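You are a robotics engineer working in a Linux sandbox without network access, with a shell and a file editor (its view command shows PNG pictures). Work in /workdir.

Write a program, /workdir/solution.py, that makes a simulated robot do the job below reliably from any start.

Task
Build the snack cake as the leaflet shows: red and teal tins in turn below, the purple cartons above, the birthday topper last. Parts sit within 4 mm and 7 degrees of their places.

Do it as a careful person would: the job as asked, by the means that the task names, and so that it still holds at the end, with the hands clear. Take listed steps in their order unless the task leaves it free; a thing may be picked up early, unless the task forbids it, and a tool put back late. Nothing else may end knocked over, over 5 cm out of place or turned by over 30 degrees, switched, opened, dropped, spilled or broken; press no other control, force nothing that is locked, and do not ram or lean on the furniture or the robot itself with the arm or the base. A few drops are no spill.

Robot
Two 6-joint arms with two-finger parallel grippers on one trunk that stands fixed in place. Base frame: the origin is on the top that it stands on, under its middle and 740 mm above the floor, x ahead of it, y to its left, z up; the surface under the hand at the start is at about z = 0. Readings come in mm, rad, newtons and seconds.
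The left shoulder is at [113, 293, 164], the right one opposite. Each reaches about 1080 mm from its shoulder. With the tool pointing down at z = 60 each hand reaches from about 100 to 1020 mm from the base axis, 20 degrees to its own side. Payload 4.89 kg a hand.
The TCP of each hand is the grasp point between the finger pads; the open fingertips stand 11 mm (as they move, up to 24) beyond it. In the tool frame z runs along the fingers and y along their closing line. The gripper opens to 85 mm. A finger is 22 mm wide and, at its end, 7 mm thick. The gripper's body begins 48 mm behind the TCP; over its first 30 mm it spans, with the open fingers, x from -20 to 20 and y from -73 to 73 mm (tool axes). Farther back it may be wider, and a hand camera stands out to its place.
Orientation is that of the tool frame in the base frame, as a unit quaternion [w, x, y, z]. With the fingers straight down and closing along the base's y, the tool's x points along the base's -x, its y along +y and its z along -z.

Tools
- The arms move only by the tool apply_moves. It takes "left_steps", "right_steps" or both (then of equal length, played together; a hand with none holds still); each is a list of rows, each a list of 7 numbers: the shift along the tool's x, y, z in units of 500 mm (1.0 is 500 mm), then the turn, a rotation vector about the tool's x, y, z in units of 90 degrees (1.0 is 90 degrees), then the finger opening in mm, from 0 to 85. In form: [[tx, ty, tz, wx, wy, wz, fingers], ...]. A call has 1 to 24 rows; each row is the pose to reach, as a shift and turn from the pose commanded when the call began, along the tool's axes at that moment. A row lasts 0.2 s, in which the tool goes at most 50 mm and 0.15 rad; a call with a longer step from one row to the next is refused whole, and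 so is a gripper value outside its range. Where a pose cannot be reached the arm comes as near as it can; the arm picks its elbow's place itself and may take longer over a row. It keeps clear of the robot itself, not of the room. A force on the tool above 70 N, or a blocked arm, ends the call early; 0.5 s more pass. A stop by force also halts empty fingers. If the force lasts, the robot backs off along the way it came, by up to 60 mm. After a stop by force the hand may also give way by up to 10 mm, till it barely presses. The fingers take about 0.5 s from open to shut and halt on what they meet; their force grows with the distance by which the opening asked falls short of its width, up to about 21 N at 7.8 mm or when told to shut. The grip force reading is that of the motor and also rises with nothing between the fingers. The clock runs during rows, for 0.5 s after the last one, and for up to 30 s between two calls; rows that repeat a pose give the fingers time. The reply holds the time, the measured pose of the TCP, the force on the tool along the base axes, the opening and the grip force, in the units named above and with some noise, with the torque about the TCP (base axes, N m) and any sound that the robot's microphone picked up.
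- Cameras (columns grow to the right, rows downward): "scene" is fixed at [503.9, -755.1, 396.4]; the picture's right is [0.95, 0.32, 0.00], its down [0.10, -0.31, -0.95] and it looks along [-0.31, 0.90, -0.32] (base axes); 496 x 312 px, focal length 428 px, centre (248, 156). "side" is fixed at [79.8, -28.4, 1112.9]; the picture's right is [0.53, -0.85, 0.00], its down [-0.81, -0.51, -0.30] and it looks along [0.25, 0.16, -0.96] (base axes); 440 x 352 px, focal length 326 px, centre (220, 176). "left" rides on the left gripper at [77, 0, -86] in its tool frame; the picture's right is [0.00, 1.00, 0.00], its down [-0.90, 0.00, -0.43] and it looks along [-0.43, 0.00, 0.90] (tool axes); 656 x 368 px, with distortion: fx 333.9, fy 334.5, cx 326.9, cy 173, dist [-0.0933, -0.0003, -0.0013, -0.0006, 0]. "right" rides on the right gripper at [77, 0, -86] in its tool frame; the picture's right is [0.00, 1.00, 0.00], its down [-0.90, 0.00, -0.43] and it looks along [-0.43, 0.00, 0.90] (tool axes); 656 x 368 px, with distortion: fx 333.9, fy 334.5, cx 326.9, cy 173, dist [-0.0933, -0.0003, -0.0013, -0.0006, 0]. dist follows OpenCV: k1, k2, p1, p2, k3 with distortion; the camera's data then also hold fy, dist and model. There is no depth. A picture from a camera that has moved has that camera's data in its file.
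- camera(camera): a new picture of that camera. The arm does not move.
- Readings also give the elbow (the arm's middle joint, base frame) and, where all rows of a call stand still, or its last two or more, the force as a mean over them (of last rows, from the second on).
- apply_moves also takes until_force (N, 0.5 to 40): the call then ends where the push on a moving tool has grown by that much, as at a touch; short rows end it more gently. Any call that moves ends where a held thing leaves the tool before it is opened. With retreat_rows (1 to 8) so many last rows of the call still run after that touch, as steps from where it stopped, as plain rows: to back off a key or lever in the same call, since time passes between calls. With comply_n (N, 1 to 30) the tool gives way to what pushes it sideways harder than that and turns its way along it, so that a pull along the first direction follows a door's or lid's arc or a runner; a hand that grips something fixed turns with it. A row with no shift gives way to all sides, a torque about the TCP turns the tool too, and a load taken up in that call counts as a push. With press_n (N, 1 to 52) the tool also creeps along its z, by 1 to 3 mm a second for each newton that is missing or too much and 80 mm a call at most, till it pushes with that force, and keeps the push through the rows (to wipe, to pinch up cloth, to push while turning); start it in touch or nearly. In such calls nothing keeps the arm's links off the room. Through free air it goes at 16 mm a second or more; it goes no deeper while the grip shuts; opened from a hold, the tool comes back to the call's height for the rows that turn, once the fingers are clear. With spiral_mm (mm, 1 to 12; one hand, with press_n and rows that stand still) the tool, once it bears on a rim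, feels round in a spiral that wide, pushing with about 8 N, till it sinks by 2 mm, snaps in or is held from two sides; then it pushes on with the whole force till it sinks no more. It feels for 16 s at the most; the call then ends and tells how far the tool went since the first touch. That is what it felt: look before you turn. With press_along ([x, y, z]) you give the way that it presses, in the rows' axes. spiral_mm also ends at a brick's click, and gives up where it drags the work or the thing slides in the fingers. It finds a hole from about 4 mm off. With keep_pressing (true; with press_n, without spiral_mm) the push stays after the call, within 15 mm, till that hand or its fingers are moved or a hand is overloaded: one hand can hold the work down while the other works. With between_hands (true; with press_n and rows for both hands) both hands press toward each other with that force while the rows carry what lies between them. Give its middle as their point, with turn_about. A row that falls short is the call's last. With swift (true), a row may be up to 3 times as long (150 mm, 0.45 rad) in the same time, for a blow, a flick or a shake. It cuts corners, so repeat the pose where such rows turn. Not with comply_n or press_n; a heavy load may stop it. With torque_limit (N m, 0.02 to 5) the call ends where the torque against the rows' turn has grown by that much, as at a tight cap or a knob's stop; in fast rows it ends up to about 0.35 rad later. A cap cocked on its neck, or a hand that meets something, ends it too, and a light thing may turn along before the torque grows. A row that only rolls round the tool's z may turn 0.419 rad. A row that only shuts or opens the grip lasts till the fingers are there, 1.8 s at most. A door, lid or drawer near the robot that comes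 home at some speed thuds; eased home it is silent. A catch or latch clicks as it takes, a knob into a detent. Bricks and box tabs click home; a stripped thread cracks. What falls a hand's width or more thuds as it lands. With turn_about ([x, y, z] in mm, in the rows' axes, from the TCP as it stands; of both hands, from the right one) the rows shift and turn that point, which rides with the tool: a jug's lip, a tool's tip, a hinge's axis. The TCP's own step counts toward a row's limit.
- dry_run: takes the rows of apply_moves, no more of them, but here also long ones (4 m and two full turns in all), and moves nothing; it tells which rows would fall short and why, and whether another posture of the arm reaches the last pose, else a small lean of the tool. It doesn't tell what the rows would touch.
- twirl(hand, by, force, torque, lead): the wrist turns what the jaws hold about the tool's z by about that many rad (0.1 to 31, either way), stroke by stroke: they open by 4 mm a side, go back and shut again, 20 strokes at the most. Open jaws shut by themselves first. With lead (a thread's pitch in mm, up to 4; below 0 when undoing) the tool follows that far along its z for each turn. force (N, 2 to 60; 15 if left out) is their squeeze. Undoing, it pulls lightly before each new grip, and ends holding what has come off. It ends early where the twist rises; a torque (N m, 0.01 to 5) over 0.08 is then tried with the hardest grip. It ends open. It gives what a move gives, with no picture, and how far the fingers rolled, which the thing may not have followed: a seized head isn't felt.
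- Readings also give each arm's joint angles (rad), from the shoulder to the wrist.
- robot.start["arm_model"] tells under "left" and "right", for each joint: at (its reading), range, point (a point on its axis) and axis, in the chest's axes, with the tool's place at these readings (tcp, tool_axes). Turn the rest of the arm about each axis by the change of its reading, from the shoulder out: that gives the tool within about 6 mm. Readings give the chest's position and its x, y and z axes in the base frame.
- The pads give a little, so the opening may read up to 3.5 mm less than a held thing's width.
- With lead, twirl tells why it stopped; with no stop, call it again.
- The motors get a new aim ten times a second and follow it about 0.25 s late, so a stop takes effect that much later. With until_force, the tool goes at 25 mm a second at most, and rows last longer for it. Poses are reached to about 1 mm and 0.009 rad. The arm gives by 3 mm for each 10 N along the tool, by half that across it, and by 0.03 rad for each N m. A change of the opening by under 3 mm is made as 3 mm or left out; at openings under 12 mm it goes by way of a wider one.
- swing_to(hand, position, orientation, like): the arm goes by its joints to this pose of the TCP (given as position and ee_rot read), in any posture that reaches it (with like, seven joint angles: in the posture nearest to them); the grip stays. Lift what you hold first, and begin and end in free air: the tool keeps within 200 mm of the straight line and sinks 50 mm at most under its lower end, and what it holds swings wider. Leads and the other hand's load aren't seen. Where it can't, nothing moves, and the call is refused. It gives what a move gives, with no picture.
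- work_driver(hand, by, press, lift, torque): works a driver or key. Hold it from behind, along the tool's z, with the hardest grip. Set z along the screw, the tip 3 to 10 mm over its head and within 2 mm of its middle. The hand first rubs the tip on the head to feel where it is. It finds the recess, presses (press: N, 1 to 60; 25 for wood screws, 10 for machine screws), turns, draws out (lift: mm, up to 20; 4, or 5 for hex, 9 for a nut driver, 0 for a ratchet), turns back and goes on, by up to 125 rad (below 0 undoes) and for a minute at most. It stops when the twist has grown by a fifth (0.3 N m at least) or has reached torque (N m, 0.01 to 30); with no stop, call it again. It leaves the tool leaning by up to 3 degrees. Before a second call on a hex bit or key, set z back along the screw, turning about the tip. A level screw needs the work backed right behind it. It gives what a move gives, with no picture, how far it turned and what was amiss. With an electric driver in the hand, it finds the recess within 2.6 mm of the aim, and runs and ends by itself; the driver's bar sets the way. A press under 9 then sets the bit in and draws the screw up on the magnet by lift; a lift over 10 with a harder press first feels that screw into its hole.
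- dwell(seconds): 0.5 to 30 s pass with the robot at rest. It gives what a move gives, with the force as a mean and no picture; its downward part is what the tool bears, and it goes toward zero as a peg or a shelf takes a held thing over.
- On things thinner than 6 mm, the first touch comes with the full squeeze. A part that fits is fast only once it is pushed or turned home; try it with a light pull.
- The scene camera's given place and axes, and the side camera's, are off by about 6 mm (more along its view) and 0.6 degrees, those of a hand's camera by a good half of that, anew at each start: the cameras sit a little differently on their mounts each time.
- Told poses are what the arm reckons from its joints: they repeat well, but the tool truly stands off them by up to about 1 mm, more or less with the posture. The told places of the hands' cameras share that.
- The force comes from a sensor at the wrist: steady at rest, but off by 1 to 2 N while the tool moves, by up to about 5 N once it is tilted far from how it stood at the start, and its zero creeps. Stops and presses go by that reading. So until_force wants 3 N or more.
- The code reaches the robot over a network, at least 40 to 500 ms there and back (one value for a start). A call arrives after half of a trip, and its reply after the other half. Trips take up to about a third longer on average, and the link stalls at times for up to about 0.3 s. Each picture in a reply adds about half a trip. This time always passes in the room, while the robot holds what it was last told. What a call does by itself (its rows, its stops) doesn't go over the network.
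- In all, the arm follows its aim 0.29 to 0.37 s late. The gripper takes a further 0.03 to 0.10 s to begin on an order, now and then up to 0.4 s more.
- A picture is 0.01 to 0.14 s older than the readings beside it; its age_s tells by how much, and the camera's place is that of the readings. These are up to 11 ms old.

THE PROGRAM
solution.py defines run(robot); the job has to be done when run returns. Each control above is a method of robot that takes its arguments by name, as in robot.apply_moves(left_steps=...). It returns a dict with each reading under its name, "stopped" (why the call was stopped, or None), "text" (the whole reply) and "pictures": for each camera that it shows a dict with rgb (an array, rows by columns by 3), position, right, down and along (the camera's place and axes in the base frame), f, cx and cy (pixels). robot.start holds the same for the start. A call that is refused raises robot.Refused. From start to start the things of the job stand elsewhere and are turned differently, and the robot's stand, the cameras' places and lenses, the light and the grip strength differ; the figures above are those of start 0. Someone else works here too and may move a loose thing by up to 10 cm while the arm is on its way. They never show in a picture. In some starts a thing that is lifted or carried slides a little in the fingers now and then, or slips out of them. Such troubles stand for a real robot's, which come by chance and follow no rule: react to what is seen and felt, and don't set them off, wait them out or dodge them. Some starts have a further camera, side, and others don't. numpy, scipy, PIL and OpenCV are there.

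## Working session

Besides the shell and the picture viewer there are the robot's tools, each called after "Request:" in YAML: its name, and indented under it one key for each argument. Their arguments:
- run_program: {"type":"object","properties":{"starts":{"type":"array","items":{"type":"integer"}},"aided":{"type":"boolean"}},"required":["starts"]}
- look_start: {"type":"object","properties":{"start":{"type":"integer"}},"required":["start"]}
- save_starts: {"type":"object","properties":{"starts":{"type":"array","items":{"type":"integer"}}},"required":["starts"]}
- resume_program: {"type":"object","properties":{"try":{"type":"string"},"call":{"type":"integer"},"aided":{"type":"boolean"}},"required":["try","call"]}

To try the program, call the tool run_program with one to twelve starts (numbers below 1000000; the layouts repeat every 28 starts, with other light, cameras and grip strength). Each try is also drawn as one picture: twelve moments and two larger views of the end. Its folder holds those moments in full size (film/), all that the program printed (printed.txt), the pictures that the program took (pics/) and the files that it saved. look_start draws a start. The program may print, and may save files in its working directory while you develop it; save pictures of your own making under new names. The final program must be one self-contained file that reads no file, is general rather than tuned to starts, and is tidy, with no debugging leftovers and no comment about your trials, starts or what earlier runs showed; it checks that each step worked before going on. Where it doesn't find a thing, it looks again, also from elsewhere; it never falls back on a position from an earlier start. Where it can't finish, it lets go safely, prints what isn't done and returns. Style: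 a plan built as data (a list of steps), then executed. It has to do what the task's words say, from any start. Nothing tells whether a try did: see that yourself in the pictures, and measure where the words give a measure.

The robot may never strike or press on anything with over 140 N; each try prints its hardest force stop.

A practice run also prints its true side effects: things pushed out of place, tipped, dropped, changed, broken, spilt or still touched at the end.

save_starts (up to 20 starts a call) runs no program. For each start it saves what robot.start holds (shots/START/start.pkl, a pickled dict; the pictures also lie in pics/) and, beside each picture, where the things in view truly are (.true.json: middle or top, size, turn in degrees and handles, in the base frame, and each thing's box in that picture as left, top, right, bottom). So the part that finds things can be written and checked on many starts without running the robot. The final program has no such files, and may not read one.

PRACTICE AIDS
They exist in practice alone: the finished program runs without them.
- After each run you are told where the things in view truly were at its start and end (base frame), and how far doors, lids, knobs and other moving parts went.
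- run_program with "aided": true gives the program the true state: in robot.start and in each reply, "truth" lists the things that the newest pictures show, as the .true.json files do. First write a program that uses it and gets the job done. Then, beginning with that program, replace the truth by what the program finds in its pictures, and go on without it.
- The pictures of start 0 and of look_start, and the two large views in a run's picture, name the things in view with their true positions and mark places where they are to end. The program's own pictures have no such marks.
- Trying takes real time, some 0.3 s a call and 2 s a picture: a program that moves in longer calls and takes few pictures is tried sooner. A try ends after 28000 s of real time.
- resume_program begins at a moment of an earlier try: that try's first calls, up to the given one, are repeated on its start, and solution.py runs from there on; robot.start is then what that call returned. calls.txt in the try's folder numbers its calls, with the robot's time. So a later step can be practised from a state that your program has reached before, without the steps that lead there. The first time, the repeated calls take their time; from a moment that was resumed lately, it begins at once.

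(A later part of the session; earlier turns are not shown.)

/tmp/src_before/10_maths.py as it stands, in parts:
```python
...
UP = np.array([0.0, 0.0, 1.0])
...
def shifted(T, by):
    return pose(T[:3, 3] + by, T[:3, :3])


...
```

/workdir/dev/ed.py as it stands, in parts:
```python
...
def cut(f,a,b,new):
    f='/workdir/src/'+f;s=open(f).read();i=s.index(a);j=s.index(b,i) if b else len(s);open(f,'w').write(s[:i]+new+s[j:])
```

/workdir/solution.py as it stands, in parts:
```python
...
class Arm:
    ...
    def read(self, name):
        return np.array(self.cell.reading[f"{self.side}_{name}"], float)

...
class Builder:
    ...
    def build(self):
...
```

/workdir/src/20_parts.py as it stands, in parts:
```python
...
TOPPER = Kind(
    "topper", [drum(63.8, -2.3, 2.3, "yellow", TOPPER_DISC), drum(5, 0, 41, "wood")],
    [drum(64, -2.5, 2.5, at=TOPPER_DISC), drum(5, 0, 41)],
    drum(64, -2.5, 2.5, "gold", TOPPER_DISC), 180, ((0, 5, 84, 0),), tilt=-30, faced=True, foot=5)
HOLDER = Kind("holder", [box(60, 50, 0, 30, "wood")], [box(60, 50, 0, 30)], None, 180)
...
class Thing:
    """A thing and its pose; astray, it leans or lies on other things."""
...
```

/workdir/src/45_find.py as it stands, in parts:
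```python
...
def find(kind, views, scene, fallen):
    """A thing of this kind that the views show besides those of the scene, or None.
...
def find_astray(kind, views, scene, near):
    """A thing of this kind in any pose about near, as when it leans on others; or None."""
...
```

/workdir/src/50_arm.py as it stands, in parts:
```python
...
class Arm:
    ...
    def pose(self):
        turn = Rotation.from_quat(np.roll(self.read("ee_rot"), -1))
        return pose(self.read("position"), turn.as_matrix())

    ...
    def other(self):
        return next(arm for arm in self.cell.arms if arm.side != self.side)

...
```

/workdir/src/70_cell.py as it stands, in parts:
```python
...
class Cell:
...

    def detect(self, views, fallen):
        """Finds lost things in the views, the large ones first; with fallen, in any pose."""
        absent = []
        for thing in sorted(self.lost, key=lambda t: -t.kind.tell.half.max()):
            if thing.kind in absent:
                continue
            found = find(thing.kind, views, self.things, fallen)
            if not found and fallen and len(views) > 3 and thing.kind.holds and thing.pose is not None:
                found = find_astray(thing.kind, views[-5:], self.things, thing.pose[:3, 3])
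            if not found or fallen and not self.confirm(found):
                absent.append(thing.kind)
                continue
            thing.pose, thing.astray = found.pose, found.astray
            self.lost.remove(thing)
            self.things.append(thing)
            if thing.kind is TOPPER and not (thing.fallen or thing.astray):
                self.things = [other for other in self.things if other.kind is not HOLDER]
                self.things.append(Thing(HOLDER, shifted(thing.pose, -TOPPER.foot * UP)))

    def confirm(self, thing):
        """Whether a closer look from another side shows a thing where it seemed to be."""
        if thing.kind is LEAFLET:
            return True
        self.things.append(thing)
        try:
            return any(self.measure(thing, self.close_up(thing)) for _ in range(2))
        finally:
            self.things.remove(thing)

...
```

```bash
cd /workdir && rm dev/x_drop.py && cat dev/r.py dev/rep.py dev/load.py dev/shm.py dev/t_plan.py; ls runs | tail -40; python dev/sum.py 46
```

```text
from rep import *
import load
B,V=scene('046_start9',94,range(8));c=B.cell
def lg(*a): print(*a)
import t_plan
for s in B.plan[8:12]:
    print(B.seat(s)[:3,3])
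w=V[84];t=min(B.plan[8:12],key=lambda s:norm(B.seat(s)[:3,3]-V[83].load.pose[:3,3]));B.enter(t,B.seat(t))
s2=min(B.plan[8:12],key=lambda s:norm(B.seat(s)[:3,3]-V[90].load.pose[:3,3]))
t0=time.time();f=find(CARTON,V[91:95],c.things,True);print('find',f and f.pose[:3,3],time.time()-t0)
f=find_astray(CARTON,V[91:95],c.things,B.seat(s2)[:3,3]);print('astray',f and (f.pose[:3,3],lean(f.pose)),time.time()-t0)
sheet([cv2.resize(overlay(v,[f],c.things,3),(330,330)) for v in V[91:97] if len(v.edges(f,c.things)[0])],6,'/tmp/a.png',1,range(6))
c.things.append(f);c.views=V[:95]
t0=time.time();g=B.aside([f]);print(g and (g.arm.side,g.cost,g.width,180-lean(g.tool),g.seat[:3,3]),time.time()-t0)
from t_plan import *
def setarm(c,a,T):
    q=a.linkage.joints(T)[0];r=c.robot
    r.r={**r.r,a.side+'_position':T[:3,3],a.side+'_ee_rot':np.roll(Rotation.from_matrix(T[:3,:3]).as_quat(),1),a.side+'_joint angles':np.insert(q,2,0)};c.reading=r.r;a.aim=T
def scene(run,k,done):
    "builder in the state of view k with the given plan steps done"
    V=views_of('/workdir/runs/'+run);B=builder(int(run.split('start')[1])%28);c=B.cell;c.things=list(V[k].things);B.cake=next(t for t in c.things if t.kind is BOARD)
    for i in done:
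        s=B.plan[i];B.enter(s,B.seat(s))
    B.cake.kind=assembly(B.parts);B.prepared=True
    for a in c.arms: setarm(c,a,next(v for v in V[k::-1] if v.side==a.side).tool)
    return B,V
import glob,pickle,time,sys,os
for _f in sorted(glob.glob('/workdir/src/[0-9]*.py')): exec(compile(open(_f).read(),_f,'exec'))
sys.path.insert(0,'/workdir/dev')
from util import truth,start,sheet
np.set_printoptions(precision=2,suppress=True,linewidth=170)
NAMES={'round cake board':BOARD,'square pillar':PILLAR,'red wafer roll tin':RED_TIN,'teal wafer roll tin':TEAL_TIN,'middle tier':MIDDLE_TIER,'plum drop carton':CARTON,'top tier':TOP_TIER,'birthday topper':TOPPER,'topper holder':HOLDER,'leaflet':LEAFLET}
def things_of(tr):
    out=[]
    for t in tr:
        k=NAMES.get(t['name'])
        if k is None: continue
        T=pose((*t['centre'][:2],5 if k is TOPPER else 0),spin('z',t.get('yaw',0)))
        if k is LEAFLET: T=T@pose(turn=spin('z',90))@pose((-96.5,0,0))
        out.append(Thing(k,T))
    return out
def overlay(v,things,scene,z=3,crop=True):
    im=cv2.resize(v.rgb,None,fx=z,fy=z,interpolation=cv2.INTER_CUBIC);im[cv2.resize(v.free,None,fx=z,fy=z)==0]//=2;Q=[]
    for t in things:
        p,a,ti=v.edges(t,scene)
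        if not len(p): continue
        o,f=peaks(v.profiles(p,a,ti,2),2);q=((v.pixels(p)+.5)*z).astype(int);Q.append(q)
        for x,g in zip(q,f&(abs(o)<1)): cv2.circle(im,x,1,(0,255,0) if g else (255,0,255),-1)
    if crop and Q:
        q=np.vstack(Q);a=np.maximum(q.min(0)-20,0);b=q.max(0)+20;im=im[a[1]:b[1],a[0]:b[0]]
    return im
KINDS={k.name:k for k in list(NAMES.values())+[STAND]};KINDS["unseen"]=STAND;KINDS["cake"]=BOARD
def views_of(run):
    d=glob.glob(f'/workdir/runs/{run:03d}_*')[0] if isinstance(run,int) else run
    out=[]
    for r in pickle.load(open(d+'/views.pkl','rb')):
        v=View.__new__(View);v.__dict__.update({k:r[k] for k in('side','told','rgb','focal','centre','dist')});v.tool=v.told@inverse(CAMERA)
        v.free=np.unpackbits(r['free']).reshape(v.rgb.shape[:2]);v.camera=Camera(r['mount'],r['gain']);v.things=[Thing(KINDS[n],T) for n,T,h in r['things']];v.load=next((t for t,x in zip(v.things,r['things']) if x[2]),None);out.append(v)
    return out
from load import *
# usage: shm.py RUN:idx-idx ... ; cropped contact sheet across runs
I=[];N=[]
for a in sys.argv[1:]:
    r,s=a.split(':');V=views_of('/workdir/runs/'+r)
    for b in s.split(','):
        for k in range(int(b.split('-')[0]),int(b.split('-')[-1])+1): I.append(V[k].rgb[:,140:520]);N.append(r.split('start')[1]+':'+str(k))
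sheet(I,4,'/tmp/a.png',1,N)
from load import *
import load
exec(open('why.py').read())
class Fake:
    class Refused(Exception): pass
    def __init__(s,i):
        s.start=start(i);s.r=dict(s.start);s.n=0;s.rows=0
    def dry_run(s,**kw): return {'text':'every row'}
    def apply_moves(s,**kw):
        for a in s.cell.arms:
            rows=kw.get(a.side+'_steps')
            if rows is None: continue
            r=np.array(rows[-1]);T=a.pose@nudged(pose(),np.r_[r[:3]*500,r[3:6]*np.pi/2]);q=a.linkage.joints(T)[0];s.n+=1;s.rows+=len(rows)
            P=[pose()]+[nudged(pose(),np.r_[np.array(x[:3])*500,np.array(x[3:6])*np.pi/2]) for x in rows]
            for A,B in zip(P,P[1:]): d=change(A,B);assert norm(d[:3])<=50 and norm(d[3:])<=.15,d
            s.r={**s.r,a.side+'_position':T[:3,3],a.side+'_ee_rot':np.roll(Rotation.from_matrix(T[:3,:3]).as_quat(),1),a.side+'_joint angles':np.insert(q,2,0),a.side+'_finger_gap':r[6],'stopped':None}
        return s.r
OUT=[]
def log(*a):
    if a[0]=='==': OUT.append(f"{a[1][:3]}{'' if a[2] else '>'}{a[3][0].upper()}{a[5]:.0f}/{a[4]:.0f}")
    elif a[0]=='noway': OUT.append(f'(-{a[2][0]}{a[3]:.0f}{str(a[4])[-5:]})')
    elif a[0] in('TROUBLE','no look'): OUT.append(f'[{a[1]}]')
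load.print=lambda *a:None;load.log=log;load.fit=lambda *a,**k:(1.0,100);load.MAX_SETBACKS=4
def look(self):
    v=self.outlook().imagined(self.aim);v.tool=self.aim;self.tracked=True
    if self.load: self.load.pose=self.aim@self.grip
    return v
Arm.look=look;Cell.review=lambda s,*a:list(s.things);Arm.close_on=lambda s,w,soft:s.fingers(w) or 1;Arm.holds=lambda s:bool(s.load);Arm.gauge=lambda s:None;load.Portrait=lambda *a:None
def layout(i):
    T=things_of(truth(i));one=lambda k:next(t for t in T if t.kind is k);b=one(BOARD)
    if i==9: T.append(Thing(CARTON,pose((148,241,0),spin('z',89))))
    if not any(t.kind is HOLDER for t in T): T.append(Thing(HOLDER,shifted(one(TOPPER).pose,-5*UP)))
    if not any(t.kind is LEAFLET for t in T):
        pts=np.vstack([x.skin() for t in T for x in t.solids('hull')])
        for dx,dy in itertools.product((505,535),(0,-30,30,-60,60,-100,100,-150,150,-300)):
            L=Thing(LEAFLET,pose((dx,b.pose[1,3]+dy,0)))
            if min(x.distance(pts).min() for x in L.solids('hull'))>15: break
        T.append(L)
    return T
def builder(i):
    r=Fake(i);B=Builder(r,make_plan());c=r.cell=B.cell;T=layout(i);c.things+=T;c.lost=[];B.cake=next(t for t in T if t.kind is BOARD);c.survey=lambda:None;return B
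if __name__=='__main__':
  for i in map(int,sys.argv[1:]):
    B=builder(i);t0=time.time();OUT.clear()
    try: B.build()
    except Trouble as e: OUT.append('RAISED '+str(e))
    sys.stdout.write("");__import__("builtins").print(i,'OK' if not B.open_steps() else 'FAIL',*OUT,f'{time.time()-t0:.0f}s',B.cell.robot.rows,flush=True)
040_start5
040_start6
041_start10
042_start10
043_start20
044_start11
044_start12
044_start14
044_start15
044_start16
044_start18
044_start19
044_start2
044_start6
044_start7
044_start8
044_start9
045_start15
046_start11
046_start12
046_start13
046_start15
046_start16
046_start18
046_start2
046_start22
046_start24
046_start26
046_start27
046_start9
047_start16
048_start0
048_start1
048_start12
048_start16
048_start29
048_start3
049_start1
049_start16
049_start3
046_start11 (dry3, 4, 5, 6,/15) (dry3, 4, 5, 6,/15) (dry3, 4, 5, 6,/15) (dry3, 4, 5, 6,/15) (dry3, 4, 5, 6,/15) | pilL60 | teaL | redL | redL | teaL | teaL | redL23 | midL | carL | carL | carL | carL | toptiL23 ~0.78(-1,0,3,1d) (dry12, 13, 14,/15) (dry12, 13, 14,/15) (dry12, 13, 14,/15) (dry12, 13, 14,/15) (dry12, 13, 14,/15) (dry12, 13, 14,/15) (dry12, 13, 14,/15) (dry12, 13, 14,/15) (dry12, 13, 14,/15) (dry12, 13, 14,/15) (dry12, 13, 14,/15) | topL38 END [] 738.40
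046_start12 | pilL | teaL | redR | redL15 | teaL | teaL ~0.96(-1,-0,-4,2d) miss(3,2d@59) | redL15 ~0.67(-4,-0,-2,2d) | midR | carR ~0.86(4,0,-8,17d) miss(7,17d@80) | carL | carR | carR [a part is not where it was @99] | carR | toptiR23 | topL30 END [] 860.60
046_start13 | pilL | redL | teaL | teaL | redL | redL | teaL15 ~0.87(-3,0,4,1d) ~0.88(0,0,-6,2d) miss(3,2d@64) | midL | carL | carL | carL23 | carL30 | toptiL | topL30 END [] 712.10
046_start15 | pilL | teaL | redR | redL | teaL | teaL | redL | midR | carR | carL | carL | carR | toptiR15 | topL30 END [] 682.30
046_start16 | pilL | redL | teaL [the fingers did not close on the teal tin @31] | teaL | teaR [a part is not where it was @40] | teaR [the fingers did not close on the teal tin @43] | teaL [the hand met something on its way down @45] | teaL | redL | redL | teaL | midR | carL | carR | carR | carR38 | toptiR | topL30 END [] 820.10
046_start18 | tea>L | pilL15 | teaL | redL | redL | teaL | teaL | redL15 | midL | carL | carL | carL | carL | toptiL | topL38 END [] 739.60
046_start2 | pilL | redL | teaL | teaL [a part is not where it was @37] | teaL | redL | redL (dry3, 4, 5, 6,/15) (dry3, 4, 5, 6,/15) (dry3, 4, 5, 6,/15) (dry3, 4, 5, 6,/15) (dry3, 4, 5, 6,/15) | teaL38 | midR | carR | carL | carL | carR | toptiR15 | topL30 END [] 696.10
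046_start22 | pilL45 [the part is not between the fingers @18] | pilL38 | teaL | redL | redL | teaL | teaL23 | redL30 | midL | carR | carL | carR | carR | toptiR | topL30 END [] 723.60
046_start24 | pilL | redL | teaR | teaL | redL | redL23 | teaL | midR | carR | carR | carR | carR38 | toptiR (dry3, 4, 5, 6,/15) | topR30 END [] 775.80
046_start26 | pilL | redL | teaL | teaL | redL | redL | teaL | midR | carR | carR15 | carL15 [the left arm can't reach @86] [the left arm fell short @86] | carR38 | carR23 | toptiR (dry8/21) (dry7/21) | topR30 END [] 839.40
046_start27 | pilL | teaL | redL | redR | teaL | teaL15 | redL | midR gone carton [ 500.25 -243.45   -0.02] [a part is not where it was @66] gone middle tier [ 330.78 -252.5    -0.02] gone top tier [ 496.36 -353.03   -0.05] gone carton [ 315.47 -442.18    0.01] gone carton [ 169.33 -331.71    0.03] gone topper [298.52 237.62   5.14] | midR gone carton [ 503.44 -240.09   -0.05] [a part is not where it was @78] gone carton [  90.49 -224.74   -0.01] gone middle tier [ 330.82 -252.3    -0.13] gone topper [298.76 234.96   5.01] gone top tier [ 496.13 -355.42   -0.05] gone topper [296.84 257.35   5.99] [can't find the carton or the top tier @93] gone middle tier [ 330.03 -250.07    0.  ] gone carton [ 168.12 -324.43    0.01] gone carton [ 503.99 -240.9    -0.01] gone carton [  93.66 -220.39    0.  ] gone carton [ 320.59 -437.66   -0.05] gone carton [ 164.28 -334.56    1.89] [can't find the top tier or the middle tier @108] gone carton [  93.59 -222.59    0.  ] gone carton [ 172.73 -327.13   -0.02] gone carton [ 504.17 -241.01   -0.01] [can't find the top tier or the middle tier @123] gone topper [297.81 238.06   5.01] gone carton [ 503.67 -240.18   -0.04] gone carton [  92.63 -221.5    -0.  ] gone topper [340.25 251.03  15.79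] [can't find the top tier or the middle tier or the topper @138] gone carton [ 503.63 -238.68   -0.05] gone carton [  92.62 -222.31   -0.02] gone carton [ 318.38 -436.8    -0.01] gone carton [ 504.49 -240.89   -0.04] gone topper [298.64 236.27   7.15] gone carton [ 170.31 -325.08    0.02] gone carton [  93.56 -221.39    0.01] [can't find the top tier or the middle tier @153] END ['middle tier', 'carton', 'carton', 'carton', 'carton', 'top tier', 'topper'] 1343.80
046_start9 | red>L | pilL15 | redL15 | teaL | teaL | redL (dry3, 4, 5, 6,/15) (dry3, 4, 5, 6,/15) (dry3, 4, 5, 6,/15) (dry3, 4, 5, 6,/15) | redL30 | teaL23 | midL15 | carL (dry3, 4, 5, 6,/15) (dry3, 4, 5, 6,/15) | carL15 ~0.80(-2,-0,4,3d) [the carton did not stay in its place @93] (dry14, 15, 16,/18) (dry14, 15, 16,/18) (dry14, 15, 16,/18) (dry14, 15, 16,/18) | carL23 miss(18,10d@105) [the left arm was stopped: stopped in row 4 (left hand): the he @105] (dry12, 13, 14,/15) (dry15, 16, 17,/18) (dry15, 16, 17,/18) (dry12, 13, 14,/15) (dry15, 16, 17,/18) (dry15, 16, 17,/18) (dry15, 16, 17,/18) | carL (dry2, 3, 4, 5,/15) (dry2, 3, 4, 5,/15) (dry2, 3, 4, 5,/15) (dry2, 3, 4, 5,/15) (dry2, 3, 4, 5,/15) (dry2, 3, 4, 5,/15) (dry2, 3, 4, 5,/15) (dry2, 3, 4, 5,/15) (dry2, 3, 4, 5,/15) (dry2, 3, 4, 5,/15) | carL23 [a part is not where it was @116] | carL23 gone carton [83.63  7.68 -0.01] [the part is not between the fingers @119] | carL23 gone carton [83.05  8.14 -0.05] [the part is not between the fingers @132] | carL23 gone carton [83.24  8.24 -0.01] [the part is not between the fingers @135] END ['carton', 'carton', 'top tier', 'topper'] 1099.00
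```

```bash
cd /workdir/dev && cat > r.py <<'E'
from ed import sub,cut
cut('70_cell.py','    def detect(self','    def confirm(self','''    def sightings(self, thing, views, fallen):
        """Where the views suggest that a lost thing is: on the table, or else leaning on others."""
        yield find(thing.kind, views, self.things, fallen)
        if fallen and len(views) > 3 and thing.kind.holds and thing.pose is not None:
            yield find_astray(thing.kind, views[-5:], self.things, thing.pose[:3, 3])

    def detect(self, views, fallen):
        """Finds lost things in the views, the large ones first; with fallen, in any pose."""
        absent = []
        for thing in sorted(self.lost, key=lambda t: -t.kind.tell.half.max()):
            sightings = () if thing.kind in absent else self.sightings(thing, views, fallen)
            found = next((seen for seen in sightings if seen and (not fallen or self.confirm(seen))), None)
            if not found:
                absent.append(thing.kind)
                continue
            thing.pose, thing.astray = found.pose, found.astray
            self.lost.remove(thing)
            self.things.append(thing)
            if thing.kind is TOPPER and not (thing.fallen or thing.astray):
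                self.things = [other for other in self.things if other.kind is not HOLDER]
                self.things.append(Thing(HOLDER, shifted(thing.pose, -TOPPER.foot * UP)))

''')
E
python r.py; sed -n '/def sightings/,/def scout/p' ../src/70_cell.py; cat ed.py; (timeout 500 python t_plan.py 0 1 9 & timeout 500 python t_plan.py 21 23 25; wait)
```

```text
    def sightings(self, thing, views, fallen):
        """Where the views suggest that a lost thing is: on the table, or else leaning on others."""
        yield find(thing.kind, views, self.things, fallen)
        if fallen and len(views) > 3 and thing.kind.holds and thing.pose is not None:
            yield find_astray(thing.kind, views[-5:], self.things, thing.pose[:3, 3])

    def detect(self, views, fallen):
        """Finds lost things in the views, the large ones first; with fallen, in any pose."""
        absent = []
        for thing in sorted(self.lost, key=lambda t: -t.kind.tell.half.max()):
            sightings = () if thing.kind in absent else self.sightings(thing, views, fallen)
            found = next((seen for seen in sightings if seen and (not fallen or self.confirm(seen))), None)
            if not found:
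                absent.append(thing.kind)
                continue
            thing.pose, thing.astray = found.pose, found.astray
            self.lost.remove(thing)
            self.things.append(thing)
            if thing.kind is TOPPER and not (thing.fallen or thing.astray):
                self.things = [other for other in self.things if other.kind is not HOLDER]
                self.things.append(Thing(HOLDER, shifted(thing.pose, -TOPPER.foot * UP)))

    def confirm(self, thing):
        """Whether a closer look from another side shows a thing where it seemed to be."""
        if thing.kind is LEAFLET:
            return True
        self.things.append(thing)
        try:
            return any(self.measure(thing, self.close_up(thing)) for _ in range(2))
        finally:
            self.things.remove(thing)

    def scout(self, merit):
def sub(f,a,b,n=1):
    f='/workdir/src/'+f if '/' not in f else f
    s=open(f).read();assert s.count(a)>=1,(f,a);open(f,'w').write(s.replace(a,b,n))
def cut(f,a,b,new):
    f='/workdir/src/'+f;s=open(f).read();i=s.index(a);j=s.index(b,i) if b else len(s);open(f,'w').write(s[:i]+new+s[j:])
21 OK pilL15/7 teaL0/2 redL0/3 redL0/3 teaL0/3 teaL0/3 redL0/4 midR0/3 carR0/3 carL0/3 carR0/4 carR15/9 topR15/11 topL30/5 34s 1738
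0 OK pilL0/3 redL0/2 teaL0/3 teaL0/3 redL0/3 redL38/17 teaL0/7 midR0/3 carL0/3 carL0/4 carR0/6 (-l15other) carR38/17 topL0/6 topL30/5 40s 1853
23 OK pilL23/11 redL0/2 teaL0/3 teaL0/3 redL0/2 redL0/4 teaL0/4 midR0/3 carR0/3 carR0/4 carR0/5 carR15/8 topR0/6 topL30/5 33s 1622
1 OK pilL0/2 redL0/3 teaL0/3 teaL0/3 redL0/3 redL23/11 teaL0/4 midR0/3 carL0/3 carL0/4 carR0/4 (-l0other) (-l0other) carR23/14 topR0/6 topL30/5 38s 1772
25 OK pilL0/3 teaL0/2 redL0/3 redL0/3 teaL0/3 teaL0/3 redL0/4 midR0/3 carR0/3 carL0/3 carR15/8 (-l15other) (-l15other) (-l15other) carR38/20 topR0/6 topL30/5 35s 1705
9 OK red>L0/3 pilL15/7 redL15/7 teaL0/4 teaL0/3 redL0/4 redL23/12 teaL30/15 midL15/7 carL0/4 carL0/4 carL15/25 carL30/29 topL15/10 topL30/5 41s 1851
```

```bash
cd /workdir && cat > build.sh <<'E'
#!/bin/bash
# usage: build.sh [extra dev file]; joins src/*.py (and the extra file) into solution.py; without one, log lines are stripped
cd /workdir
python - "$@" <<'P'
import glob,sys,re
parts=[open(f).read().strip('\n') for f in sorted(glob.glob('src/[0-9]*.py'))+sys.argv[1:]]
text='\n\n\n'.join(parts)+'\n'
if len(sys.argv)==1: text=re.sub(r'(?m)^ *(if [^\n]*: )?log\([^\n]*\n','',text)
open('solution.py','w').write(text)
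P
python -m py_compile solution.py && wc -l solution.py
E
./build.sh && grep -n "log(" solution.py; ./build.sh dev/x_aid.py
```

```text
2056 solution.py
838:    image = cv2.transform(np.log(view.rgb + np.float32(12)), CHANNELS) * free[..., None]
1580:            merits.append(math.log(len(points) + 1) - norm(change(near, goal)[:3]) / 150)
2127 solution.py
```

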